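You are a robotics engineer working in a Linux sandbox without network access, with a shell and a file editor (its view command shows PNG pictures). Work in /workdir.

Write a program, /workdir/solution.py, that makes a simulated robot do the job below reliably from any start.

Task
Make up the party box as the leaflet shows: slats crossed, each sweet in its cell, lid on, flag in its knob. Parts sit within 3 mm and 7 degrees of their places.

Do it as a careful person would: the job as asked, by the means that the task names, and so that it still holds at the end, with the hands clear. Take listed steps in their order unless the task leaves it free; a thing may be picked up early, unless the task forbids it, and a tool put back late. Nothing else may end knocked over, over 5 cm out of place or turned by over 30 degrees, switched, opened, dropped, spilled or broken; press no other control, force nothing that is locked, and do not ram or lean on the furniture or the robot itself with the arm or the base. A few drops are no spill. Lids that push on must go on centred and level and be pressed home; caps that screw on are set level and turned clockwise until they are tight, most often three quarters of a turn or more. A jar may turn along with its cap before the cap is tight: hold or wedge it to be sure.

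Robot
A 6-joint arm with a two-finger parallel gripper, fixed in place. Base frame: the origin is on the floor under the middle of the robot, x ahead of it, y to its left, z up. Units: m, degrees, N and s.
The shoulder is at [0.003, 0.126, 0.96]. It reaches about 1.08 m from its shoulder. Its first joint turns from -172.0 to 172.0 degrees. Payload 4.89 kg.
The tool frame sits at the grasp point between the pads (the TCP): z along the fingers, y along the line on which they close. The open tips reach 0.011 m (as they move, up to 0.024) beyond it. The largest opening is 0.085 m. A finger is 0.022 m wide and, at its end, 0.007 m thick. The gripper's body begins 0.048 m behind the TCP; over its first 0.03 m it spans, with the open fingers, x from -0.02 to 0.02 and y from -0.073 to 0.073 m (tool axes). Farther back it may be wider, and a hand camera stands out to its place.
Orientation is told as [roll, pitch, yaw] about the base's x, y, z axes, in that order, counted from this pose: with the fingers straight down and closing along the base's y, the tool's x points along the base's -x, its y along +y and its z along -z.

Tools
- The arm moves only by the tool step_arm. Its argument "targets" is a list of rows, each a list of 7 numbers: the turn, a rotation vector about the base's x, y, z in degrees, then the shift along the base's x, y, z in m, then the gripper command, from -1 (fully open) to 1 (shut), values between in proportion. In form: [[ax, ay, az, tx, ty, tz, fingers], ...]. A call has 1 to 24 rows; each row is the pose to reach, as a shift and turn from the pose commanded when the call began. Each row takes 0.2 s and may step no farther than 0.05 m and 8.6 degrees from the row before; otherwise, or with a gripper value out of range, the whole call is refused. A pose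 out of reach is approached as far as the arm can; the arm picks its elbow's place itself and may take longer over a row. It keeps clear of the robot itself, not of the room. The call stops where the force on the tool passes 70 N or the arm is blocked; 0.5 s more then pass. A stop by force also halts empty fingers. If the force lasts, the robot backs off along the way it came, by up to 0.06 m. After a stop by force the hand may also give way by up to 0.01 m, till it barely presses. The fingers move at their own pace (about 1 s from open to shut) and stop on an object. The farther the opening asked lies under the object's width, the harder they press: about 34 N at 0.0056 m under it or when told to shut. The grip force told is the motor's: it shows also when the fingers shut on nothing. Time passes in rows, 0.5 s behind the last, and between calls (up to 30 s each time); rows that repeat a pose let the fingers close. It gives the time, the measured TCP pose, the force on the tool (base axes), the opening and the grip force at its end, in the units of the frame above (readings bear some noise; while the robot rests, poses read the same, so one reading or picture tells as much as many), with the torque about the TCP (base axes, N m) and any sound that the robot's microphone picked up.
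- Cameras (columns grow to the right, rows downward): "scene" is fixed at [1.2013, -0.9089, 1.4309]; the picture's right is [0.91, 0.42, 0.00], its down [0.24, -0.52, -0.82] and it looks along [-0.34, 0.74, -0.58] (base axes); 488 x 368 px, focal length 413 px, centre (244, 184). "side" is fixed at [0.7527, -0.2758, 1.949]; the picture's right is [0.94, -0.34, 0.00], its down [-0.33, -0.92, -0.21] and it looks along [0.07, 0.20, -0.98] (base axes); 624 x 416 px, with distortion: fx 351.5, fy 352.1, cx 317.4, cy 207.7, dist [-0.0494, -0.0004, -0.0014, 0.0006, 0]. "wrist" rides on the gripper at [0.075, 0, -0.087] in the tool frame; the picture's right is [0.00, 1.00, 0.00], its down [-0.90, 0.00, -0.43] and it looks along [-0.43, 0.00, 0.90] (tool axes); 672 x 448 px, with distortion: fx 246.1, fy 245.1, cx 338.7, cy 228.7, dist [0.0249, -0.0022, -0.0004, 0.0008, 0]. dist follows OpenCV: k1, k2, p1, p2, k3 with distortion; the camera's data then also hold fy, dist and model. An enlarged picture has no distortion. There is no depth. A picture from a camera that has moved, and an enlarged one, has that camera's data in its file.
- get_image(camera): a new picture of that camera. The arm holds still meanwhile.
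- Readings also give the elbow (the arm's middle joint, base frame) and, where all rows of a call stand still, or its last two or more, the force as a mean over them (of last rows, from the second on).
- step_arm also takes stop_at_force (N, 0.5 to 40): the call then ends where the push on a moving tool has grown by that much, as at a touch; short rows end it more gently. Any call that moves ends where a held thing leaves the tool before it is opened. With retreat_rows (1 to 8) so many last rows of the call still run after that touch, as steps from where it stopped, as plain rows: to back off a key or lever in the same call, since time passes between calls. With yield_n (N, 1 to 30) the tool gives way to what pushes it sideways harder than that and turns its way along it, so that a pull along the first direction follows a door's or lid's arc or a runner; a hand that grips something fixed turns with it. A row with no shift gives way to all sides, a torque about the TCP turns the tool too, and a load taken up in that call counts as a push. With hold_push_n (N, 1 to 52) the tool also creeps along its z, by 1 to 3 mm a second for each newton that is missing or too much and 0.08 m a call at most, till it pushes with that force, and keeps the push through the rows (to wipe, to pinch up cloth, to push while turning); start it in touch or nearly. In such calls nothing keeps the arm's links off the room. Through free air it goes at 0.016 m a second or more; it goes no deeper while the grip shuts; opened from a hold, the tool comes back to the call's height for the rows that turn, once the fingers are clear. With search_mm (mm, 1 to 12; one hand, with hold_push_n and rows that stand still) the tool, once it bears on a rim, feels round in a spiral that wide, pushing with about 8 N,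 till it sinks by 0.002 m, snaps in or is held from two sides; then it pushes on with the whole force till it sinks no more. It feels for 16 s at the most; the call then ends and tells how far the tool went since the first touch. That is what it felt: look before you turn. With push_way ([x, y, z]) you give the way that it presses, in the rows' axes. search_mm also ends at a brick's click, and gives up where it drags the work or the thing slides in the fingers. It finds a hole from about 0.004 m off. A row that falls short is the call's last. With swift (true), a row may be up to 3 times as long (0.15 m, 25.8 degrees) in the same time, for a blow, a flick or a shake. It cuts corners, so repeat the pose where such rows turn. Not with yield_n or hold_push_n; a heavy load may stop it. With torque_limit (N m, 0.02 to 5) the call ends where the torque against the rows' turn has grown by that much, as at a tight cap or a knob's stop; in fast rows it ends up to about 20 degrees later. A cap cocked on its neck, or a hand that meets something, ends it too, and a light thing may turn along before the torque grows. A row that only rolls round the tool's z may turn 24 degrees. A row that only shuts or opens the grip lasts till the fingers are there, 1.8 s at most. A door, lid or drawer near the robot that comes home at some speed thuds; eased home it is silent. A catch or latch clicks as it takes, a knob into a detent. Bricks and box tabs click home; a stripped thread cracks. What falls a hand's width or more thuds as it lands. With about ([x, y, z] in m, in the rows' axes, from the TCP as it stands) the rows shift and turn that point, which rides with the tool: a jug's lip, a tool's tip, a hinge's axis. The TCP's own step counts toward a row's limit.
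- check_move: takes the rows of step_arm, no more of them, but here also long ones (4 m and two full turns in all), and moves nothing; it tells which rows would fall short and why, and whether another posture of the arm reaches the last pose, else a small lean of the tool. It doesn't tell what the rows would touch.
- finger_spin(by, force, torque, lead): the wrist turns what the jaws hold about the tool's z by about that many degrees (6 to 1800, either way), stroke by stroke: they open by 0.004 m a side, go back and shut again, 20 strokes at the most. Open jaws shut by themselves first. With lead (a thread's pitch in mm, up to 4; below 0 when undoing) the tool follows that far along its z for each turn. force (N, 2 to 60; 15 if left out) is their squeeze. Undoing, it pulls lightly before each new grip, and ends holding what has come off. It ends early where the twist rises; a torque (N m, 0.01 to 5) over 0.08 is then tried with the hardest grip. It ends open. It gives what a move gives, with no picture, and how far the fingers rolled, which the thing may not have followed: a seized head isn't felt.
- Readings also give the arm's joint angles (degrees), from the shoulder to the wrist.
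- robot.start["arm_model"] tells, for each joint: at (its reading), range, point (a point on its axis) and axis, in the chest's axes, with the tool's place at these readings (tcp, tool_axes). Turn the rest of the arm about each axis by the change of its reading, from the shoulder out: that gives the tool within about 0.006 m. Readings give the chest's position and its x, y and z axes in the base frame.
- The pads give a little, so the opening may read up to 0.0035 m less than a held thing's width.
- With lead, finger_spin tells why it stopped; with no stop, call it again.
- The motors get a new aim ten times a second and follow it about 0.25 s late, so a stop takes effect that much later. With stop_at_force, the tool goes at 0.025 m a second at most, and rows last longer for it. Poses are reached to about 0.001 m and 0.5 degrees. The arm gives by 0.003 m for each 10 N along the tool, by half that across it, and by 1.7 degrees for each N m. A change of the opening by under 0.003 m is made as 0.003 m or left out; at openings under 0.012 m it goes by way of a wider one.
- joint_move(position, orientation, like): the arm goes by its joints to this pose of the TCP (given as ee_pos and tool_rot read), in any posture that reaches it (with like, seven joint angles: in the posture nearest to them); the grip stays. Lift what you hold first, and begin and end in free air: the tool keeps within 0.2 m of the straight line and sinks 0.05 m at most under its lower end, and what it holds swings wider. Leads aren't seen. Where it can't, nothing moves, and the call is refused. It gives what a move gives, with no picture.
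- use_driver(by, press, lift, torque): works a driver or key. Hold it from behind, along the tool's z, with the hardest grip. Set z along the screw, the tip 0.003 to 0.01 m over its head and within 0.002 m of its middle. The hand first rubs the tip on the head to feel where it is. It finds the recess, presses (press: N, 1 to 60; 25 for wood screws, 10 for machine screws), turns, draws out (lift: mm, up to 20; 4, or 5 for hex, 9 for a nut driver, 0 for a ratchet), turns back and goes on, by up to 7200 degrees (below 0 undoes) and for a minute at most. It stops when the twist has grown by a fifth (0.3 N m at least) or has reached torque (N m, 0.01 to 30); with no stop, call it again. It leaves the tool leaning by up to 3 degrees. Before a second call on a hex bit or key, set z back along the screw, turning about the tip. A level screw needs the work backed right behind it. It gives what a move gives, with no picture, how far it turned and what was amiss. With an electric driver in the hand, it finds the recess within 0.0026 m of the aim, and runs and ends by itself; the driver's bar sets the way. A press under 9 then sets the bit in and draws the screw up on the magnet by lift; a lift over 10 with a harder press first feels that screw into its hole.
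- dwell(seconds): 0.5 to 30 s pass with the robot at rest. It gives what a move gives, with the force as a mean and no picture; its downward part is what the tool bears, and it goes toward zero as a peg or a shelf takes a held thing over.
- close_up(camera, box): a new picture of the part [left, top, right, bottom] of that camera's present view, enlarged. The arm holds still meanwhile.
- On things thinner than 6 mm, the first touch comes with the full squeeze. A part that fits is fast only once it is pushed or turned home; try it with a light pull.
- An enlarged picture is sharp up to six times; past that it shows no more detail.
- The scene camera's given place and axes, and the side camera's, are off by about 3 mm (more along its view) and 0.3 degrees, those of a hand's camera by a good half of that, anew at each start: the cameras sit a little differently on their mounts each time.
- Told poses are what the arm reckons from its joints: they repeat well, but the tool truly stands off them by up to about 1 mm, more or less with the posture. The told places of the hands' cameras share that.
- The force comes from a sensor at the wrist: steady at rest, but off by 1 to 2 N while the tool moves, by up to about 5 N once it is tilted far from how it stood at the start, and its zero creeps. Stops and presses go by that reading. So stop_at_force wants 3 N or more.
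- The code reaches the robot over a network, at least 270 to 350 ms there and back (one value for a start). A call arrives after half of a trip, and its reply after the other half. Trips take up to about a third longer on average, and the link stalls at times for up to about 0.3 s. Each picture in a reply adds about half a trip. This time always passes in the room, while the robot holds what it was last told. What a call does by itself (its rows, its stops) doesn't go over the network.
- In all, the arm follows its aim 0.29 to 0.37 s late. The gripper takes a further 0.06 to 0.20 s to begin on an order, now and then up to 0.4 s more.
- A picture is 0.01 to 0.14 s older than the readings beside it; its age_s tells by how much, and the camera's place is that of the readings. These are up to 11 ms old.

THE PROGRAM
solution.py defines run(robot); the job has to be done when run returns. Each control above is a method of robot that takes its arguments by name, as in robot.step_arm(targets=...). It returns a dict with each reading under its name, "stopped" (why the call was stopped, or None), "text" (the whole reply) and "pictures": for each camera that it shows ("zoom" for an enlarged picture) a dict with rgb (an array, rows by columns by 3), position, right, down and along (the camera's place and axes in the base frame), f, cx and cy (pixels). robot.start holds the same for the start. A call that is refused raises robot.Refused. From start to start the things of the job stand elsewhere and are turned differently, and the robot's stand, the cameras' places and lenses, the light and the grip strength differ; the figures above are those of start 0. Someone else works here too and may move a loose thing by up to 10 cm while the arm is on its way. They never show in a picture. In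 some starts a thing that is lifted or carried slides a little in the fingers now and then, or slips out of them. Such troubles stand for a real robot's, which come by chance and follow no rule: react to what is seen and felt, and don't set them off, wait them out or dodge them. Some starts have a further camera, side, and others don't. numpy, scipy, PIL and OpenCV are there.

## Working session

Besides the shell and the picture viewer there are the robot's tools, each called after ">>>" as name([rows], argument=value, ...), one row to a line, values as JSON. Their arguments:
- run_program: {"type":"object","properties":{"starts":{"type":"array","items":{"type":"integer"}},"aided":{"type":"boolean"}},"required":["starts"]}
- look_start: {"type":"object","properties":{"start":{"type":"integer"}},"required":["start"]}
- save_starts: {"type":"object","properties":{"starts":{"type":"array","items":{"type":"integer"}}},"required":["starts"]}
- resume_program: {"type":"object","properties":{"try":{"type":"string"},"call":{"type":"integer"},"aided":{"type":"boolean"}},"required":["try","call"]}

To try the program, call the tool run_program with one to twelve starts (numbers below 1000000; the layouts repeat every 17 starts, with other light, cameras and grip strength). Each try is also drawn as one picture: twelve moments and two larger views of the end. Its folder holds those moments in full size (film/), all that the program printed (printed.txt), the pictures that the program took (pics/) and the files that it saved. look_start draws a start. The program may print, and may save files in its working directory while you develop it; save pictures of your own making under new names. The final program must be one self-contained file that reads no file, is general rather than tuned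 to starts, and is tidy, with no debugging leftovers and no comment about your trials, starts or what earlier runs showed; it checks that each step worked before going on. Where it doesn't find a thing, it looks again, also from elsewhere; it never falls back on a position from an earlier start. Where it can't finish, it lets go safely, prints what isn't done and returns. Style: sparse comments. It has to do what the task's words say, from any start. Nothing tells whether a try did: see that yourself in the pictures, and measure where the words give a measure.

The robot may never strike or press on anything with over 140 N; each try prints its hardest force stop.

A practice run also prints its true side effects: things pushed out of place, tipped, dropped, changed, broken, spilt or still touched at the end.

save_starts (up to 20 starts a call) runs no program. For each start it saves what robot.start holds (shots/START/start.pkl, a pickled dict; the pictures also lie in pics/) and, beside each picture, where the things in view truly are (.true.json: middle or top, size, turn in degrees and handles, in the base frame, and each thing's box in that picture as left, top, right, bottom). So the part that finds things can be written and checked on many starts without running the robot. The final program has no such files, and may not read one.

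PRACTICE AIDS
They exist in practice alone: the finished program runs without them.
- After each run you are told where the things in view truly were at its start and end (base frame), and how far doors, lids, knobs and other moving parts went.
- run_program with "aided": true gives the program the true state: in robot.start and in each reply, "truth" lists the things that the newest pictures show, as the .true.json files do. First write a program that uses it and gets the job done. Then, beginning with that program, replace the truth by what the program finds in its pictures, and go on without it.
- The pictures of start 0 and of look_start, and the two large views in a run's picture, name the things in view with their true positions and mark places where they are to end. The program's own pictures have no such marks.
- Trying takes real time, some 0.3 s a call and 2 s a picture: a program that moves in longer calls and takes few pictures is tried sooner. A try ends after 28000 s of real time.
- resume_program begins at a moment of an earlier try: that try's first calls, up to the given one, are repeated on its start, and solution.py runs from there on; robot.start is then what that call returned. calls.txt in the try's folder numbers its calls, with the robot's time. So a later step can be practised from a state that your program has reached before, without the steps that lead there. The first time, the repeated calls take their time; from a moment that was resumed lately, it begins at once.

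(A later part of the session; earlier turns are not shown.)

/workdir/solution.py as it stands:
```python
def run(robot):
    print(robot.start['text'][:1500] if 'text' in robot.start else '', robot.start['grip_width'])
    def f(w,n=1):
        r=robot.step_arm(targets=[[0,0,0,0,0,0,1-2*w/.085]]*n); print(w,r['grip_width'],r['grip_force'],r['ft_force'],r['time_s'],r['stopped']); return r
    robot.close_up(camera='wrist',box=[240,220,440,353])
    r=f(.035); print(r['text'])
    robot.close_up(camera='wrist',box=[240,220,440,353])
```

View /workdir/v/a.png

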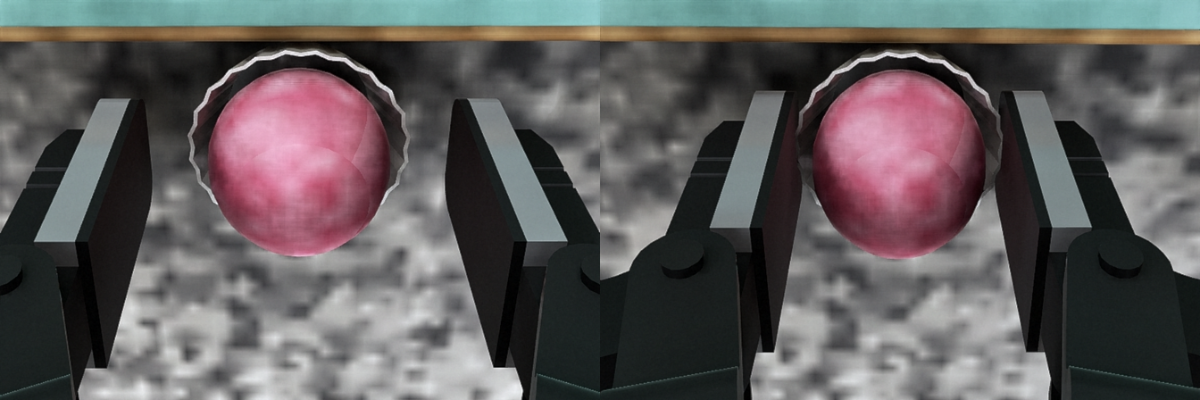

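```bash
cd /workdir && ls && wc -l src/*.py && cat mk.sh && cat src/f_arm.py
```

```text
__pycache__
base.py
bench.py
dv.py
e1.py
e2.py
e3.py
e4.py
e5.py
e6.py
e7.py
e8.py
ed.py
fixes.pkl
g1.py
g2.py
g3.py
g4.py
geo.py
kin.py
lg.sh
logh.py
m1.png
mk.sh
mont.py
p1.py
p2.py
p3.py
p4.py
pics
res.py
runs
rv.py
s1.txt
s2.txt
shots
sim.py
solution.py
src
src_018
start0
stress.sh
t1.py
t10.py
t10b.py
t11.py
t12.py
t13.py
t14.py
t15.py
t16.py
t17.py
t18.py
t19.py
t2.py
t20.py
t21.py
t22.py
t23.py
t24.py
t25.py
t3.py
t4.py
t5.py
t6.py
t7.py
t8.py
t9.py
v
vis.py
wrap.py
x1.py
x2.py
x3.py
x4.py
x5.py
   83 src/a_geo.py
  157 src/b_models.py
  153 src/c_view.py
  142 src/d_fit.py
  338 src/e_world.py
  102 src/f_arm.py
  285 src/g_plan.py
  425 src/h_job.py
   98 src/z_dev.py
 1783 total
#!/bin/bash
cd /workdir; if [ "$1" = final ]; then cat src/[a-y]_*.py > solution.py; else cat src/*.py > solution.py; fi; python -m py_compile solution.py && wc -l solution.py
# ---------------------------------------------------------------- the arm

BASE = np.array([.06, 0, .96])
UPPER_ARM, FOREARM, WIDEST = .425, .392, .085


def split(T):
    """A tool pose as position, lean and yaw, the yaw counted the way the wrist can turn."""
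    lean = unit(np.cross(-Z, T[:3, 2])) * angle(-Z, T[:3, 2])
    midway = heading(T[:3, 3] - BASE) - 11
    yaw = heading(-spin(-np.radians(lean)) @ T[:3, 0])
    return np.r_[T[:3, 3], lean[:2], midway + wrap(yaw - midway)]


def join(x):
    return pose(spin(np.radians([*x[3:5], 0])), x[:3]) @ hand(x[5])


def glide(poses, step, swing):
    """Tool poses along the way through these, at most step metres and swing degrees apart."""
    marks, way = [split(T) for T in poses], []
    for a, b in zip(marks, marks[1:]):
        count = int(max(norm((b - a)[:3]) / step, norm((b - a)[3:]) / swing)) + 1
        way += [join(x) for x in np.linspace(a, b, count + 1)[1:]]
    return np.array(way)


def links(tools):
    """Whether the arm reaches each tool pose with ease, and centres and radii of spheres that cover it there."""
    z = tools[:, :3, 2]
    wrist = tools[:, :3, 3] - .242 * z - BASE
    swing = np.arctan2(wrist[:, 1], wrist[:, 0]) - np.arcsin(.134 / np.maximum(norm(wrist[:, :2], axis=1), .2))
    out = np.c_[np.cos(swing), np.sin(swing), 0 * swing]
    side = np.cross(Z, out)
    stub = unit(np.cross(z, side))
    fore = wrist - .1 * stub - .134 * side
    bend = np.arccos(np.clip(((fore ** 2).sum(1) - UPPER_ARM ** 2 - FOREARM ** 2) / (2 * UPPER_ARM * FOREARM), -1, 1))
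    pitch = np.arctan2((fore * out).sum(1), fore[:, 2]) - np.arctan2(np.sin(bend), UPPER_ARM / FOREARM + np.cos(bend))
    elbow = UPPER_ARM * (out * np.sin(pitch)[:, None] + Z * np.cos(pitch)[:, None])
    tubes = [(.138 * side, elbow + .138 * side, .05, 12), (elbow + .027 * side, elbow + .147 * side, .058, 4),
             (elbow + .007 * side, fore + .007 * side, .04, 18), (fore - .01 * side, fore + .13 * side, .04, 7),
             (wrist - .11 * stub, wrist + .01 * stub, .04, 6), (wrist - .02 * z, wrist + .1 * z, .042, 6)]
    centres = np.concatenate([np.linspace(a, b, count, axis=1) for a, b, _, count in tubes], 1)
    radii = np.concatenate([[radius] * count for _, _, radius, count in tubes])
    reached = (abs(np.degrees(bend) - 80) < 65) & ((stub * tools[:, :3, 0]).sum(1) < .96) & (abs((z * side).sum(1)) < .9)
    return reached, centres + BASE, radii


class Arm:
    def __init__(self, robot):
        self.robot, self.mount = robot, MOUNT
        self.load = self.grip = None
        self.read(robot.start)
        self.aim, self.opening = self.T, min(self.width, WIDEST)

    def read(self, reply):
        self.T = pose(Rotation.from_euler('xyz', reply['tool_rot'], degrees=True).as_matrix(), reply['ee_pos']) @ DOWN
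        self.width, self.force = max(reply['grip_width'], 0), reply['grip_force']
        self.holding = self.width > .0012 and self.force > 1.5

    def send(self, poses, **options):
        fingers = float(np.clip(1 - 2 * self.opening / WIDEST, -1, 1))
        rows = [[*Rotation.from_matrix(T[:3, :3] @ self.aim[:3, :3].T).as_rotvec(degrees=True).tolist(),
                 *(T - self.aim)[:3, 3].tolist(), fingers] for T in poses]
        reply = self.robot.step_arm(targets=rows, **options)
        self.read(reply)
        wanted, reached = split(poses[-1]), split(self.T)
        if reply['stopped'] or norm((reached - wanted)[:3]) > .0007 or norm((reached - wanted)[3:]) > .7:
            self.aim = self.T
        else:
            # Commanded poses add up exactly, while each reading carries its own rounding.
            self.aim = join(.7 * wanted + .3 * reached)
        if self.load and not self.holding:
            self.load = None
            raise Setback('it slipped out of the fingers')
        return not reply['stopped']

    def move(self, *goals, step=.045, touch=None):
        """Goes through the goals; false if stopped short, as by a push of `touch` newtons."""
        poses = glide([self.aim, *goals], step, 7.5)
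        options = {'stop_at_force': touch} if touch else {}
        return all(self.send(poses[k:k + 24], **options) for k in range(0, len(poses), 24))

    def fingers(self, opening):
        self.opening = opening
        self.send([self.aim])

    def clasp(self, width, delicate):
        """Closes on a thing of about this width; on a delicate one in small steps, till it is just held."""
        for under in np.arange(.002 if delicate else .005, .009, .001):
            self.fingers(width - under if width > .01 else 0)
            if self.force > 3:
                return self.holding and abs(self.width - width) < .009
            self.fingers(width + .003)
        return False

    def view(self, box=None):
        reply = self.robot.close_up(camera='wrist', box=box) if box else self.robot.get_image(camera='wrist')
        fingers = Thing('gripper', self.T, gripper(round(self.width, 3)))
        return View(reply['pictures']['zoom' if box else 'wrist'], self.T @ self.mount, [fingers])
```

```bash
cd /workdir && cat src/h_job.py
```

```text
# ---------------------------------------------------------------- the job

STEPS = [(0, 1), (2, 3), (4, 5, 6, 7), (8, 9), (10, 11, 12), (LID,), (FLAG,)]
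TOLERANCE = {'slat': .003, 'lid': .003, 'flag': .0025, **{kind: .0018 for kind in CELLS}}
PLAY = {'slat': (.001, .0002, .004, .3, 1.5, .2), 'lid': (.002, .0003, .004, 1, 3, 2), 'flag': (.001, .0003, .004, 1, 2, 1)}
TRIES = {'slat': (0,), 'flag': (0, .0015, -.0015, .003, -.003)}
SURVEY = [(-.09, .33, .34, 0, 8), (-.09, 0, .34, 0, 8), (-.09, -.3, .34, 0, 8), (-.04, -.33, .31, 90, 0),
          (-.02, .08, .31, 90, 0), (0, .42, .31, -90, 0), (0, -.05, .31, -90, 0)]
ASIDES = [(-.03, -.49), (-.06, -.49), (-.03, -.42), (-.03, -.25)]


class Job:
    def __init__(self, robot):
        self.robot, self.arm = robot, Arm(robot)
        self.world = self.home = None
        self.surveys, self.misses, self.complete, self.reviewed = 0, 0, True, False

    # Looking

    def view(self):
        return self.world.screen(self.arm.view())

    def confirm(self, thing, view, needed=PLAUSIBLE):
        seen = fit(copy(thing), [view], self.world.around(thing), (.003, .003, .0002, 0, 0, 2), reaches=(6, 3, 2))
        if seen.match < needed or norm(seen.p - thing.p) > .004:
            raise Setback(f'the {thing.kind} has moved')

    def look(self, things):
        views = []
        for _ in range(2):
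            self.travel(viewpoint(self.world, things, self.arm.aim, views), WIDEST)
            views.append(self.view())
        return views

    def measure(self, things, views):
        for thing in things:
            if self.world.measure(thing, views).match < PLAUSIBLE:
                raise Setback(f'the {thing.kind} is not where it was')
            thing.inspected = True

    def inspect(self, thing):
        if thing in self.world.boxed():
            return self.inspect_box([thing])
        self.measure([thing], self.look([thing]))

    def inspect_box(self, things):
        """Measures the box and these things in it from close by."""
        views = self.look(things + self.world.all('box'))
        self.world.track_box(views)
        self.measure(things, views)

    def find_board(self):
        for _ in range(3):
            board = find_board([View(self.robot.get_image(camera='scene')['pictures']['scene'])])
            board = board or find_board([self.arm.view()])
            if board:
                return board
            self.arm.move(at(hand(RNG.uniform(-30, 30), 15), (.55, RNG.uniform(-.3, .1), 1.12)))
        raise Setback('the board is not in sight')

    def survey(self):
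        """Finds everything from above; later surveys look from other places as well."""
        arm = self.arm
        if not self.world:
            arm.move(at(arm.aim, (*arm.aim[:2, 3], 1.12)))
            self.world = World(self.find_board())
        world, views = self.world, []
        for x, y, z, yaw, tilt in SURVEY:
            vary = RNG.uniform(-1, 1, 3) * (self.surveys > 0)
            tool = world.board.T @ shift(x + .04 * vary[0], y + .06 * vary[1], z) @ hand(yaw + 30 * vary[2], tilt)
            while not links(tool[None])[0][0]:
                tool = shift(*.02 * unit((BASE - tool[:3, 3]) * (1, 1, 0))) @ tool
            self.travel(tool, WIDEST)
            views.append(arm.view())
        self.surveys += 1
        world.survey(views)
        if not world.one('box') or not world.one('leaflet'):
            world.things = []
            raise Setback('the box or the leaflet is not in sight')
        complete, self.complete = self.complete, len(world.things) == sum(COUNTS.values())
        if complete and not self.complete:
            raise Setback('not everything is in sight')
        if self.home is None:
            self.home = world.one('leaflet').T
        if arm.mount is MOUNT:
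            self.calibrate()
        self.inspect_box([t for t in world.boxed() if t.kind in ('lid', 'flag') or not world.covered()])

    def calibrate(self):
        """Finds the camera's mount from the fingers, seen against the box's floor, and then the board's height."""
        arm, world, box = self.arm, self.world, self.world.one('box')
        self.travel(viewpoint(world, [box], hand(0), []), WIDEST)
        view = arm.view()
        pads = view.project(apply(arm.T, np.array(list(product(both(.011), both(.052), (-.026, .014))))))
        middle, half = (pads.min(0) + pads.max(0)) / 2, .56 * np.ptp(pads[:, 0]) * view.size / view.size[0]
        mount, quality = calibrated(arm.view([int(v) for v in (*middle - half, *middle + half)]), arm.T)
        arm.mount = mount if quality > .5 else MOUNT.copy()
        views = self.look([box])
        if fit(box, views, world.things, (.005, .005, .005, 0, 0, 3), reaches=(12, 6, 4, 2, 2), blur=0).match > SURE:
            lift = shift(0, 0, box.p[2] - world.board.p[2])
            for thing in (world.board, *world.around(box)):
                thing.T = lift @ thing.T

    # Moving things

    def travel(self, tool, opening=None):
        arm = self.arm
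        load = arm.load and (arm.load, arm.grip)
        first, middle, second = route(self.world, arm.aim, tool, max(arm.width, opening or 0), load)
        arm.opening = opening or arm.opening
        if not arm.move(first, first, middle, second, second, tool) or norm((arm.T - tool)[:3, 3]) > .005:
            raise Setback('the arm did not get there')

    def raised(self, tool):
        """The tool lifted so that its load clears what lies on the table."""
        load = self.arm.load
        gap = self.world.table + CRUISE - lowest(tool @ self.arm.grip, load.parts)
        return shift(0, 0, .008 if load.kind == 'leaflet' else max(gap, .03)) @ tool

    def lower(self, tool, touch, beyond):
        """Goes down till it bears; tells how far above the goal that was."""
        self.arm.move(shift(0, 0, -beyond) @ tool, step=.004, touch=touch)
        return self.arm.T[2, 3] - tool[2, 3]

    def release(self, opening, pat=None):
        """Lets go and draws back; a pat between the fingertips first sets the thing straight."""
        arm = self.arm
        if arm.load:
            arm.load.T, arm.load = arm.T @ arm.grip, None
        for width in (opening, pat, opening) if pat else (opening,):
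            arm.fingers(width)
        arm.move(shift(0, 0, .015) @ arm.aim @ shift(0, 0, -.04), step=.012)

    def grip(self, thing, grasp):
        arm, tool = self.arm, grasp.tool
        self.travel(tool @ shift(0, 0, -STANDOFF), grasp.opening)
        if thing.kind != 'leaflet':
            self.confirm(thing, self.view(), FAINT)
        arm.move(tool @ shift(0, 0, -.035))
        deeper = .002 * (self.misses % 3)
        arm.move(shift(0, 0, -deeper) @ tool, step=.006, touch=5)
        if norm((arm.T - tool)[:3, 3]) > .003 + deeper or not arm.clasp(grasp.width, thing.kind == 'strawberry'):
            self.misses += 1
            self.release(grasp.opening)
            raise Setback(f'the {thing.kind} could not be gripped')
        self.misses = 0
        grip = inv(arm.T) @ tool @ grasp.grip
        arm.load, arm.grip = thing, at(grasp.grip, grip[:3, 3] + Y * (grasp.grip - grip)[1, 3])

    def sight(self, seat):
        """Measures the load in the fingers and where it is to go."""
        arm, world, thing = self.arm, self.world, self.arm.load
        thing.T = arm.T @ arm.grip
        view = self.view()
        if thing.kind in PLAY and fit(thing, [view], world.around(), PLAY[thing.kind], arm.T).match > PLAUSIBLE:
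            arm.grip = inv(arm.T) @ thing.T
        thing.T = arm.T @ arm.grip
        if seat == FLAG:
            if fit(world.one('lid'), [view], world.around(), (.002, .002, .0002, 0, 0, 1)).match < PLAUSIBLE:
                raise Setback('the lid is not where it was')
        elif seat is not None:
            self.confirm(world.one('box'), view, FAINT if seat == LID else PLAUSIBLE)

    def toe_in(self, tool):
        """Hooks one end of the slat into its groove and draws it against the wall; returns the tool's goal."""
        slat = tool @ self.arm.grip
        ways = []
        for toe in (-tool[:3, 0], tool[:3, 0]):
            frame = at(turn(Z, heading(slat[:3, 0] * np.sign(slat[:3, 0] @ toe))), slat[:3, 3])
            ways.append(np.array([frame @ shift(x, 0, z) @ turn(Y, pitch) @ inv(frame) @ tool for x, z, pitch in (
                (-.003, .036, 4), (-.003, .028, 4), (.002, .028, 4), (.002, .028, 4), (.0015, .022, 0), (.001, .015, 0), (.001, 0, 0))]))
        way = max(ways, key=lambda way: links(way)[0].sum())
        self.arm.move(*way[:-1], step=.004)
        return way[-1]

    def plant(self, tool):
        """Lowers the flag into the knob, draws the lid a little one way with it and rests it on the hole's other side,
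        where friction keeps it nearly upright."""
        arm, seat = self.arm, self.world.seat(FLAG)
        arm.move(shift(0, 0, .002) @ tool, step=.0015, touch=6)
        if arm.T[2, 3] - tool[2, 3] > .008:
            return False
        side = 1 if arm.load.nudges % 3 == 2 else -1
        arm.move(*(seat @ shift(x * side, 0, z) @ turn(Y, lean * side) @ inv(seat) @ tool for x, z, lean in (
            (-.0018, .0015, 0), (-.0018, .0015, 0), (-.0018, .0015, 0), (0, .0015, 1.3), (0, .0015, 1.3), (0, -.001, 1.3))), step=.001)
        return True

    def insert(self, tool, width):
        """Lowers the load into its seat; false if it bears too soon."""
        kind = self.arm.load.kind
        if kind == 'slat':
            return self.lower(self.toe_in(tool), 8, .004) < .006
        if kind == 'lid':
            return self.lower(tool, 12, .004) < .006
        if kind == 'flag':
            return self.plant(tool)
        return self.lower(above_cells(self.world, tool, width, -.005), 4, 0) < .009

    def seat(self, plan):
        arm, world, kind, number = self.arm, self.world, plan.thing.kind, plan.goal.seat
        turned = at(inv(world.seat(number)) @ plan.goal.T, (0, 0, 0))
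        for aside in TRIES.get(kind, (0, 0, 0)):
            self.travel(self.raised(world.seat(number) @ turned @ inv(arm.grip)))
            self.sight(number)
            tool = world.seat(number) @ turned @ inv(arm.grip)
            tool = shift(*aside * np.cross(Z, tool[:3, 1])) @ tool
            self.travel(self.raised(tool))
            if not self.insert(tool, plan.grasp.width):
                arm.move(self.raised(tool), step=.008)
            elif kind in CELLS:
                return self.release(max(plan.grasp.width, arm.width) + .003, pat=.026)
            else:
                return self.release(plan.grasp.opening)
        raise Setback(f'the {kind} does not go in')

    def set_down(self, T, opening):
        arm = self.arm
        self.travel(self.raised(T @ inv(arm.grip)))
        if arm.load.kind in PLAY:
            self.sight(None)
        self.lower(T @ inv(arm.grip), 10 if arm.load.kind == 'slat' else 4, .002)
        self.release(opening)

    def stand_up(self, slat, T, edge):
        """Leans the slat on the board's edge and pushes its foot till it is nearly upright."""
        arm = self.arm
        self.travel(self.raised(T @ inv(arm.grip)))
        self.lower(T @ inv(arm.grip), 4, 0)
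        self.release(.028)
        slat.T = edge @ shift(-.002, 0, .012) @ turn(Y, -21) @ at(inv(edge) @ T, (0, 0, 0))
        tools = pushes(edge)
        tool = tools[np.argmax(access(self.world, tools, .06, [slat]))]
        behind = shift(*-.0122 * edge[:3, 0]) @ tool
        self.travel(shift(0, 0, STANDOFF) @ behind, .06)
        if arm.move(behind, step=.008, touch=5):
            arm.move(tool, step=.002)
            arm.move(behind, step=.006)
        arm.move(shift(0, 0, STANDOFF) @ behind, step=.012)

    def centre(self, sweet):
        """Eases a sweet to the middle of its cell with the fingertips."""
        arm, world = self.arm, self.world
        width = .028 if sweet.kind == 'fudge' else .017
        opening = .036 + 2 * norm((sweet.p - world.cell(sweet))[:2])
        tools = nudges(world, sweet, width)
        free = np.flatnonzero(access(world, tools, opening, [sweet]) > CLEAR)
        sweet.nudges += 1
        if len(free):
            self.travel(shift(0, 0, .03) @ tools[free[0]], opening)
            if self.lower(tools[free[0]], 4, 0) < .002:
                arm.fingers(width)
            self.release(opening)
            self.inspect_box([sweet])

    def drag(self, thing):
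        """Draws a thing that cannot be gripped a little way with the fingertips."""
        arm = self.arm
        tool, move = drags(self.world, thing)
        self.travel(shift(0, 0, STANDOFF) @ tool, .012)
        arm.fingers(0)
        if abs(self.lower(tool, 3, .004)) < .005:
            tool = shift(0, 0, -.001) @ arm.aim
            arm.move(tool, move @ tool, step=.004, touch=12)
        arm.move(shift(0, 0, STANDOFF) @ arm.aim, step=.012)
        raise Setback(f'the {thing.kind} had to be drawn clear')

    def straighten(self, flag):
        """Takes hold of the flag where it leans in the knob and plants it anew."""
        flag.nudges += 1
        plan = self.plan_for(flag, 'seat', {FLAG})
        if plan:
            self.grip(flag, plan.grasp)
            self.sight(None)
            self.plant(plan.goal.T @ inv(self.arm.grip))
            self.release(plan.grasp.opening)
            self.inspect(flag)

    def carry_out(self, plan):
        thing, grasp, goal = plan.thing, plan.grasp, plan.goal
        self.grip(thing, grasp)
        self.arm.move(self.raised(self.arm.aim), step=.01)
        self.reviewed &= thing.kind not in ('slat', *CELLS)
        thing.nudges = 0
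        for other in self.world.things:
            other.inspected = False
        try:
            if isinstance(goal.seat, int):
                self.seat(plan)
            elif goal.seat is None:
                self.set_down(goal.T, grasp.opening)
            else:
                self.stand_up(thing, goal.T, goal.seat)
        except Setback:
            if self.arm.load:
                self.set_down(grasp.tool @ grasp.grip, grasp.opening)
            raise
        if isinstance(goal.seat, int):
            thing.T = at(thing.T, self.world.seat(goal.seat)[:3, 3])
        self.inspect(thing)

    # Deciding

    def take_stock(self):
        """Notes which seats are filled; returns the things in them."""
        world = self.world
        occupants = {number: world.occupant(number, TOLERANCE[kind], number in world.done) for number, (kind, _) in enumerate(SEATS)}
        world.done = {number for number, thing in occupants.items() if thing}
        return list(occupants.values())

    def plan_for(self, thing, mode, seats):
        world, now = self.world, self.arm.aim
        if mode == 'seat':
            own = [number for number in seats if SEATS[number][0] == thing.kind]
            possible = own and (thing.kind not in CELLS or thing.tilt < 4)
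            return possible and best_plan(world, thing, partial(seat_goals, world, thing, own), now)
        if mode == 'upright':
            if thing.kind not in ('slat', *CELLS):
                return None
            spots = (leaning_sites if thing.kind == 'slat' else free_spots)(world, thing)
            return best_plan(world, thing, partial(upright_goals, thing, spots, min(seats) < 2), now)
        standing = thing.kind == 'slat' and abs(thing.tilt - 90) > 60
        goals = parking_goals(thing, [(0, thing.T @ turn(X, 35 * standing))], free_spots(world, thing))
        return best_plan(world, thing, lambda grasp: goals, now)

    def leaflet_plan(self, T):
        goal = Goal(0, at(T, (*T[:2, 3], self.world.table + .001)), None)
        return best_plan(self.world, self.world.one('leaflet'), lambda grasp: [goal], self.arm.aim)

    def choose(self, things, seats):
        """The next move: straight to a seat if possible, else one that prepares for it; the leaflet makes way if it must."""
        leaflet = self.world.one('leaflet')
        here = leaflet.T
        places = [here] + [T for T in [self.home] + [self.home @ shift(*aside) for aside in ASIDES] if norm((T - here)[:3, 3]) > .02]
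        for mode, place in product(('seat', 'upright', 'move'), places):
            if mode == 'move' and any(thing.kind == 'slat' and not thing.inspected for thing in things):
                break
            leaflet.T, plans = at(place, (*place[:2, 3], here[2, 3])), []
            for thing in sorted(things, key=lambda t: not t.inspected):
                plan = self.plan_for(thing, mode, seats)
                plans += [plan] if plan else []
                if plan and (plan.cost < EASY or thing.inspected or place is not here):
                    break
            leaflet.T = here
            plan = min(plans, key=lambda plan: plan.cost, default=None)
            plan = plan if plan is None or place is here else self.leaflet_plan(place)
            if plan:
                return plan

    def restore_leaflet(self):
        for _ in range(3):
            leaflet = self.world and self.world.one('leaflet')
            if not leaflet or norm(leaflet.p - self.home[:3, 3]) < .02:
                return
            self.inspect(leaflet)
            plan = self.leaflet_plan(self.home)
            if plan:
                self.carry_out(plan)
        raise Setback('the leaflet is not back in its place')

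    def advance(self):
        """Does the next thing that is needed; false once every seat is filled."""
        world = self.world
        seated = self.take_stock()
        seats = next((set(step) - world.done for step in STEPS if set(step) - world.done), None)
        if not seats:
            flag = seated[FLAG]
            leaning = norm(apply(inv(world.seat(FLAG)) @ flag.T, flag.middle)[:2]) > .0022 and flag.nudges < 8
            if leaning:
                self.straighten(flag)
            return leaning
        strays = [t for t in world.boxed() if t not in seated]
        askew = [t for t in strays if world.cell(t) is not None and norm((t.p - world.cell(t))[:2]) > .0015 and t.nudges < 4]
        loose = [t for t in world.things if t not in seated and t.kind in {SEATS[number][0] for number in seats}]
        if askew:
            self.centre(askew[0])
        elif LID in seats and not (self.reviewed or strays):
            self.inspect_box(world.boxed())
            self.reviewed = True
        elif strays or loose:
            things = strays or loose
            plan = self.choose(things, seats)
            thing = plan.thing if plan else min(things, key=lambda t: t.inspected)
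            if not thing.inspected:
                self.inspect(thing)
            elif plan:
                self.carry_out(plan)
            else:
                self.drag(things[RNG.integers(len(things))])
        else:
            raise Setback(f'no {SEATS[min(seats)][0]} in sight')
        return True

    def work(self):
        self.survey()
        for _ in range(80):
            if not self.advance():
                return self.restore_leaflet()
        raise Setback('it takes too many moves')

    def back_off(self):
        """Lets go of anything still held, once it bears, and rises."""
        arm = self.arm
        if arm.load:
            self.lower(shift(0, 0, -.3) @ arm.aim, 4, 0)
            self.release(arm.width + .015)
        arm.move(shift(0, 0, np.clip(1.1 - arm.aim[2, 3], 0, .05)) @ arm.aim, step=.015)


def run(robot):
    job = Job(robot)
    for _ in range(24):
        try:
            job.work()
            break
        except (Setback, robot.Refused) as trouble:
            print('Starting over from what is there:', trouble)
            job.back_off()
    else:
        with suppress(Setback, robot.Refused):
            job.restore_leaflet()
    job.back_off()
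    missing = [kind for number, (kind, _) in enumerate(SEATS) if not job.world or number not in job.world.done]
    print('Not done: ' + ', '.join(missing) if missing else 'The party box is made up.')
```

```bash
cd /workdir && cat src/a_geo.py src/b_models.py src/z_dev.py
```

```text
"""Makes up the party box: slats crossed, sweets in their cells, lid on, flag in its knob."""
from collections import namedtuple
from contextlib import suppress
from copy import copy
from functools import lru_cache, partial
from itertools import compress, product

import cv2
import numpy as np
from numpy.linalg import inv, norm
from scipy.spatial import ConvexHull
from scipy.spatial.transform import Rotation

X, Y, Z = np.eye(3)
RNG = np.random.default_rng(0)


class Setback(Exception):
    """A step did not work; the scene has to be looked at afresh."""


# ---------------------------------------------------------------- poses (4 x 4 matrices)

def pose(R, p=(0, 0, 0)):
    T = np.eye(4)
    T[:3, :3], T[:3, 3] = R, p
    return T


def shift(x=0.0, y=0.0, z=0.0):
    return pose(np.eye(3), (x, y, z))


def spin(vector):
    return cv2.Rodrigues(np.array(vector, float))[0]


def turn(axis, degrees):
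    return pose(spin(axis * np.radians(degrees)))


def at(T, point):
    return pose(T[:3, :3], point)


def apply(T, points):
    return points @ T[:3, :3].T + T[:3, 3]


def spread(poses, points):
    """The points at each of the poses."""
    return points @ poses[:, :3, :3].transpose(0, 2, 1) + poses[:, None, :3, 3]


def unit(v):
    return v / np.maximum(norm(v, axis=-1, keepdims=True), 1e-12)


def angle(a, b):
    return np.degrees(np.arccos(np.clip(a @ b, -1, 1)))


def heading(v):
    return np.degrees(np.arctan2(v[1], v[0]))


def wrap(degrees, period=360):
    return (degrees + period / 2) % period - period / 2


def level(T):
    return at(turn(Z, heading(T[:3, 0])), T[:3, 3])


DOWN = turn(Y, 180)


@lru_cache(maxsize=4096)
def hand(yaw, tilt=0.0):
    """Tool orientation: fingers down, then tilted about the closing axis (camera sinks if tilt > 0)."""
    return turn(Z, yaw) @ turn(Y, -tilt) @ DOWN


# ---------------------------------------------------------------- shapes

class Part:
    """A convex solid that shows the given colours (none: clear)."""

    def __init__(self, points, colours=''):
        self.points, self.colours = np.array(points, float), tuple(colours.split())
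        self.contents = ()
        self.centre = self.points.mean(0)
        self.hull = hull = ConvexHull(self.points)
        self.planes = np.unique(hull.equations.round(7), axis=0)
        edges = [(np.delete(hull.simplices[f], k), (f, g))
                 for f in range(len(hull.simplices)) for k, g in enumerate(hull.neighbors[f])
                 if g > f and hull.equations[f, :3] @ hull.equations[g, :3] < .9999]
        self.ends = self.points[np.array([e for e, _ in edges])]
        self.sides = np.array([s for _, s in edges])
        self.beads = np.unique(self.wire(.004).round(5), axis=0)

    def distance(self, points):
        heights = points @ self.planes[:, :3].T + self.planes[:, 3]
        if len(self.planes) == 6:
            return norm(np.maximum(heights, 0), axis=1) + np.minimum(heights.max(1), 0)
        return heights.max(1)

    def entry(self, eye, rays):
        """How far along each ray from the eye the solid begins; inf for a miss."""
        height = self.planes[:, :3] @ eye + self.planes[:, 3]
        rate = rays @ self.planes[:, :3].T
        t = -height / np.where(abs(rate) < 1e-12, 1e-12, rate)
        first, last = np.where(rate < 0, t, 0).max(1), np.where(rate >= 0, t, np.inf).min(1)
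        return np.where(first < last, first, np.inf)

    def outline(self, eye, step):
        """Points on the silhouette, about step radians apart, and the outward normals there."""
        facing = self.hull.equations @ np.append(eye, 1) > 0
        ends = self.ends[facing[self.sides[:, 0]] != facing[self.sides[:, 1]]]
        across = np.cross(unit(ends[:, 0] - eye), unit(ends[:, 1] - eye))
        marks = np.append(0, np.cumsum(norm(across, axis=1)))
        count = int(np.clip(marks[-1] / step, 8, 120)) if len(ends) else 0
        s = (np.arange(count) + .5) * marks[-1] / max(count, 1)
        k = np.searchsorted(marks, s) - 1
        points = ends[k, 0] + (ends[k, 1] - ends[k, 0]) * ((s - marks[k]) / np.diff(marks)[k])[:, None]
        normals = unit(across[k])
        return points, normals * np.sign(((points - self.centre) * normals).sum(1))[:, None]

    def wire(self, step):
        return np.vstack([np.linspace(a, b, int(norm(b - a) / step) + 2) for a, b in self.ends])

    def scatter(self, count):
        corners = self.points[self.hull.simplices]
        area = norm(np.cross(corners[:, 1] - corners[:, 0], corners[:, 2] - corners[:, 0]), axis=1)
        k = RNG.choice(len(area), count, p=area / area.sum())
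        return np.einsum('ni,nij->nj', RNG.dirichlet([1, 1, 1], count), corners[k]), self.hull.equations[k, :3]


def block(xs, ys, zs, colours='', T=np.eye(4)):
    return Part(apply(T, np.array(list(product(xs, ys, zs)))), colours)


def lathe(profile, colours, sides=20):
    angles = np.arange(sides) * 2 * np.pi / sides
    return Part([(r * np.cos(a), r * np.sin(a), z) for r, z in profile for a in angles], colours)


def ring(inner, outer, zs, colours):
    return [block((inner, outer), (-outer, outer), zs, colours, turn(Z, a)) for a in (0, 90, 180, 270)]


def both(half):
    return -half, half


def sweet(cup, filling):
    if filling == 'fudge':
        body = lathe([(.0154, -.012), (.0154, .0155)], filling)
    else:
        body = lathe([(.0158 * np.cos(a), .0006 + .0158 * np.sin(a)) for a in np.linspace(-.6, 1.45, 9)], filling)
    case = lathe([(.0135, -.017), (.0186, -.003)], cup)
    case.contents = body.colours
    return [body, case]


LEAFLET_TOP, LEAFLET_LEAN = (-.048, 0, .265), 28.6
LEVEL_KINDS = ('box', 'leaflet')
SHAPES = {
    'board': [block((-.16, .1627), both(.437), (-.0001, 0), 'teal'), block(both(.165), both(.44), (-.012, 0))],
    'box': [block(both(.0962), both(.0962), (0, .0055), 'wood')]
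           + ring(.084, .0892, (.0055, .029), 'wood') + ring(.084, .0873, (.029, .032), 'wood'),
    'slat': [block(both(.0835), both(.0015), (-.012, 0), 'yellow')]
            + [block(xs, both(.0015), (0, .012), 'yellow') for xs in ((-.0835, -.0302), both(.0258), (.0302, .0835))],
    'chocolate': sweet('yellow', 'dark'),
    'coconut': sweet('blue', 'white'),
    'strawberry': sweet('white', 'pink'),
    'fudge': sweet('red', 'fudge'),
    'lid': [lathe([(.012, .0445), (.012, .0675)], 'wood'), block(both(.094), both(.094), (.042, .0445))]
           + ring(.0905, .094, (0, .043), 'wood red blue green orange')
           + ring(.0939, .0941, (.014, .030), 'red blue green orange'),
    'flag': [Part([(s * x, y, z) for x, z in ((0, .0815), (.017, .0815), (.017, .0405), (0, .0532)) for y in both(.0021)], 'red')
             for s in (-1, 1)]
            + [lathe([(.002, 0), (.002, .054)], 'wood', 8), block(both(.0187), both(.0019), (.0815, .085), 'wood')],
    'stand': [lathe([(.014, 0), (.014, .018)], 'wood fudge')],
    'rack': [block((x - .006, x + .006), both(.009), (-.012, -.0045), 'wood') for x in both(.065)],
    'leaflet': [block(both(.0015), both(.21), (-.296, 0), 'paper', shift(*LEAFLET_TOP) @ turn(Y, -LEAFLET_LEAN)),
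                block(both(.0965), both(.21), (0, .005))],
}


def fingertip(width):
    """How far the fingertips reach beyond the TCP at this opening."""
    return np.sqrt(.057 ** 2 - (width / 2 - .005) ** 2) - .0317


@lru_cache(maxsize=None)
def gripper(width):
    h, t = width / 2, fingertip(width)
    finger = ([(.011, y, z) for y in (h, h + .0066) for z in (t, t - .0375)],
              [(.007, h + .005, t - .006), (.007, h + .011, t - .006), (.0135, h + .031, t - .048), (.0135, h + .001, t - .042)],
              [(.0135, h + .032, t - .048), (.0195, h + .001, t - .04), (.0195, .008, -.075), (.0135, .071, -.085), (.0135, .06, -.095)])
    parts = [Part([(a * x, s * y, z) for x, y, z in link for a in (-1, 1)], 'dark') for link in finger for s in (-1, 1)]
    body = Part([(a * x, s * y, z) for x, y, z in ((.032, .02, -.0625), (.03, .042, -.08), (.0375, .03, -.14))
                 for a in (-1, 1) for s in (-1, 1)], 'dark')
    camera = Part(lathe([(.016, -.03), (.033, -.012), (.033, .012), (.016, .03)], '', 8).points + (.078, 0, -.098))
    return parts + [body, camera]


class Thing:
    def __init__(self, kind, T, parts=None):
        self.kind, self.T, self.parts = kind, T, parts or SHAPES[kind]
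        self.corners = np.vstack([part.points for part in self.parts])
        self.low, self.high = self.corners.min(0), self.corners.max(0)
        self.middle = (self.low + self.high) / 2
        self.radius = norm(self.corners - self.middle, axis=1).max()
        self.match = self.notches = 0.0
        self.inspected, self.nudges = False, 0

    @property
    def p(self):
        return self.T[:3, 3]

    @property
    def tilt(self):
        return angle(self.T[:3, 2], Z)

    @property
    def beads(self):
        return np.vstack([part.beads for part in self.parts])

    def distance(self, points, within=.02):
        """Distance of the points from the surface; beyond `within` only a lower bound."""
        local = apply(inv(self.T), points)
        gap = np.maximum(self.low - local, local - self.high).max(-1)
        near = gap < within
        if near.any():
            gap[near] = np.min([part.distance(local[near]) for part in self.parts], axis=0)
        return gap




# ---- dev harness
import pickle, time, traceback
np.set_printoptions(precision=4, suppress=True, linewidth=200)
class D: t0=time.process_time(); truth=None; calls=0; time=0; recs=[]; job=None; lines=[]
def log(*a):
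    D.lines.append(f'[{D.calls}] '+' '.join(str(x) for x in a)); open('log.txt','w').write('\n'.join(D.lines)+'\n')
OFF={'lid':.0335,'flag':.0425,'box':.016,'leaflet':.133}
def err(t):
    T=D.truth['things'] if isinstance(D.truth,dict) else D.truth or []
    c=[o for o in T if t.kind in o['name'] and 'yaw' in o]
    if not c: return f'{t.kind[:5]} m{t.match:.2f}'
    p=apply(t.T,np.array([0,0,OFF.get(t.kind,0)])); o=min(c,key=lambda o:norm(p-o['centre']))
    yaw=f" y{wrap(heading(t.T[:3,0])-o['yaw'],SYMMETRY.get(t.kind,90)):.1f}" if t.kind not in CELLS else ''
    return f"{t.kind[:5]} e{','.join('%.1f'%x for x in (p-o['centre'])*1000)}{yaw} t{t.tilt:.0f}/{o.get('tilt',0)} m{t.match:.2f}"
class Proxy:
    def __init__(s,r): s.r=r; s.start=r.start; s.Refused=r.Refused
    def __getattr__(s,n):
        def f(**k):
            r=getattr(s.r,n)(**k); D.calls+=1
            if r.get('truth') and r.get('pictures'): D.truth=r['truth']
            if r.get('stopped') and 'changed by' not in r['stopped']: log('STOP',r['stopped'][:60])
            D.last=r; D.time=r.get('time_s',D.time)
            if r.get('ft_force') and norm(r['ft_force'])>9: log('FORCE',r['ft_force'],r['ee_pos'])
            return r
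        return f
def state():
    J=D.job; W=J.world; A=J.arm
    return dict(call=D.calls,T=A.T,width=A.width,mount=A.mount,truth=D.truth,board=W and W.board.T,done=W and set(W.done),home=J.home,
        things=W and [(t.kind,t.T,t.notches) for t in W.things],fixed=W and [(t.kind,t.T,t.corners) for t in W.fixed],load=A.load and W.things.index(A.load),grip=A.grip)
def hook(cls,name,after=None,before=None):
    f=getattr(cls,name)
    def g(s,*a,**k):
        if before: before(s,*a)
        try: r=f(s,*a,**k)
        except Setback as e:
            if not hasattr(e,'told'): e.told=1; log('SETBACK in',name,e,[err(x) for x in a if isinstance(x,Thing)])
            raise
        if after: after(s,r,*a)
        return r
    setattr(cls,name,g)
def tag(p):
    sg=lambda T:np.degrees(np.arcsin(-T[2,0])); put=p.goal.T@inv(p.grasp.grip)
    return f"== {p.thing.kind} {p.thing.p.round(3)} T{p.thing.tilt:.0f} -> {p.goal.seat if not isinstance(p.goal.seat,np.ndarray) else 'edge'} {p.goal.T[:3,3].round(3)} yaw {split(p.grasp.tool)[5]:.0f},{split(put)[5]:.0f} tilt {sg(p.grasp.tool):.0f},{sg(put):.0f} w{p.grasp.width} c{p.cost:.1f} t={D.time:.0f}"
def toff(J,t,k):
    T=D.truth['things'] if isinstance(D.truth,dict) else D.truth or []
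    b=[o for o in T if 'box' in o['name'] and 'yaw' in o]; c=[o for o in T if t.kind in o['name'] and 'yaw' in o]
    if not b or not c: return ''
    p=apply(t.T,np.array([0,0,OFF.get(t.kind,0)])); o=min(c,key=lambda o:norm(p-o['centre']))
    S=at(turn(Z,wrap(b[0]['yaw'],90)),b[0]['centre'])@shift(0,0,-.016)@SEATS[k][1]@shift(0,0,OFF.get(t.kind,0))
    return ' TRUE '+','.join('%.1f'%x for x in (o['centre']-S[:3,3])*1000)
def offs(J,t):
    W=J.world; k=min((k for k in range(15) if SEATS[k][0]==t.kind),key=lambda k:norm(W.seat(k)[:3,3]-t.p)); return f"{err(t)} off{k}:"+','.join('%.1f'%x for x in (t.p-W.seat(k)[:3,3])*1000)+toff(J,t,k)
hook(Arm,'view',lambda s,r,*a:D.recs.append(state()))
hook(Job,'carry_out',before=lambda s,p:log(tag(p)))
hook(Job,'inspect',lambda s,r,t:t in s.world.boxed() or log(' insp',err(t),f'n{t.notches:.1f}' if t.kind=='slat' else ''))
hook(Job,'centre',before=lambda s,t:log('== centre',t.kind))
hook(Job,'inspect_box',lambda s,r,ts:log(' box',err(s.world.one('box')),*[offs(s,t) for t in ts]))
hook(Job,'straighten',before=lambda s,t:log('== straighten T%.1f'%t.tilt))
hook(Job,'plant',lambda s,r,t:log(' plant',r,D.last['ft_force']))
hook(Job,'grip',lambda s,r,t,g:log(' pick',err(t),'w',s.arm.width,D.last['grip_force']))
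def pre(s,*a): D.g=s.arm.grip
hook(Job,'sight',lambda s,r,seat:log(' sight',err(s.arm.load),'d',((s.arm.grip-D.g)[:3,3]*1000).round(1),'%.1f'%np.degrees(cv2.Rodrigues((s.arm.grip@inv(D.g))[:3,:3])[0][1,0]),err(s.world.one('lid' if seat==FLAG else 'box'))),pre)
hook(Arm,'fingers',lambda s,r,w:s.force>1.5 and log(' fing %.4f'%w,s.width,s.force))
hook(Job,'lower',lambda s,r,*a:log(' lower %.1f'%(r*1000),D.last['ft_force']))
hook(World,'survey',lambda s,r,v:log('survey',len(s.things),' | '.join(f'{t.kind[:4]} {t.match:.2f}'+(f' T{t.tilt:.0f}' if 8<t.tilt<172 else '') for t in s.things)))
hook(Job,'calibrate',lambda s,r:log('calib',((s.arm.mount-MOUNT)[:3,3]*1000).round(1),'board z %.4f'%s.world.board.p[2],err(s.world.one('box'))))
for n in ('survey','advance','travel'): hook(Job,n)
class Abort(Exception): pass
def bo(s):
    D.backs=getattr(D,'backs',0)+1
    pickle.dump(D.recs,open('recs.pkl','wb'))
    if D.backs>MAXBACK: raise Abort()
MAXBACK=14
DROP={}
_travel=Job.travel
def travel2(s,tool,*a):
    A=s.arm
    if not hasattr(D,'rng'): D.rng=np.random.default_rng(int(s.robot.start['pictures']['scene']['rgb'].sum())+SALT)
    if A.load and D.fresh:
        D.fresh=False
        if D.rng.random()<DROP.get(A.load.kind,DROP.get('sweet',0) if A.load.kind in CELLS else 0):
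            c=route(s.world,A.aim,tool,A.width,(A.load,A.grip)); P=glide([A.aim,*c,tool],.02,7); k=D.rng.integers(len(P))
            A.move(*P[:k+1]); log('INJECT drop',A.load.kind,A.T[:3,3].round(3)); A.fingers(A.width+.012)
    return _travel(s,tool,*a)
Job.travel=travel2; SALT=0; D.fresh=False
hook(Job,'carry_out',before=lambda s,p:setattr(D,'fresh',True))
hook(Job,'drag',before=lambda s,t:log('== drag',err(t)))
hook(Job,'back_off',before=bo)
_init=Job.__init__
def init(s,r): D.job=s; _init(s,r)
Job.__init__=init
_run=run
def run(robot):
    try: _run(Proxy(robot))
    except Exception: log(traceback.format_exc())
    log('END',sorted(D.job.world.done),'t',D.time,'cpu %.0f'%(time.process_time()-D.t0)); pickle.dump(D.recs,open('recs.pkl','wb'))
```

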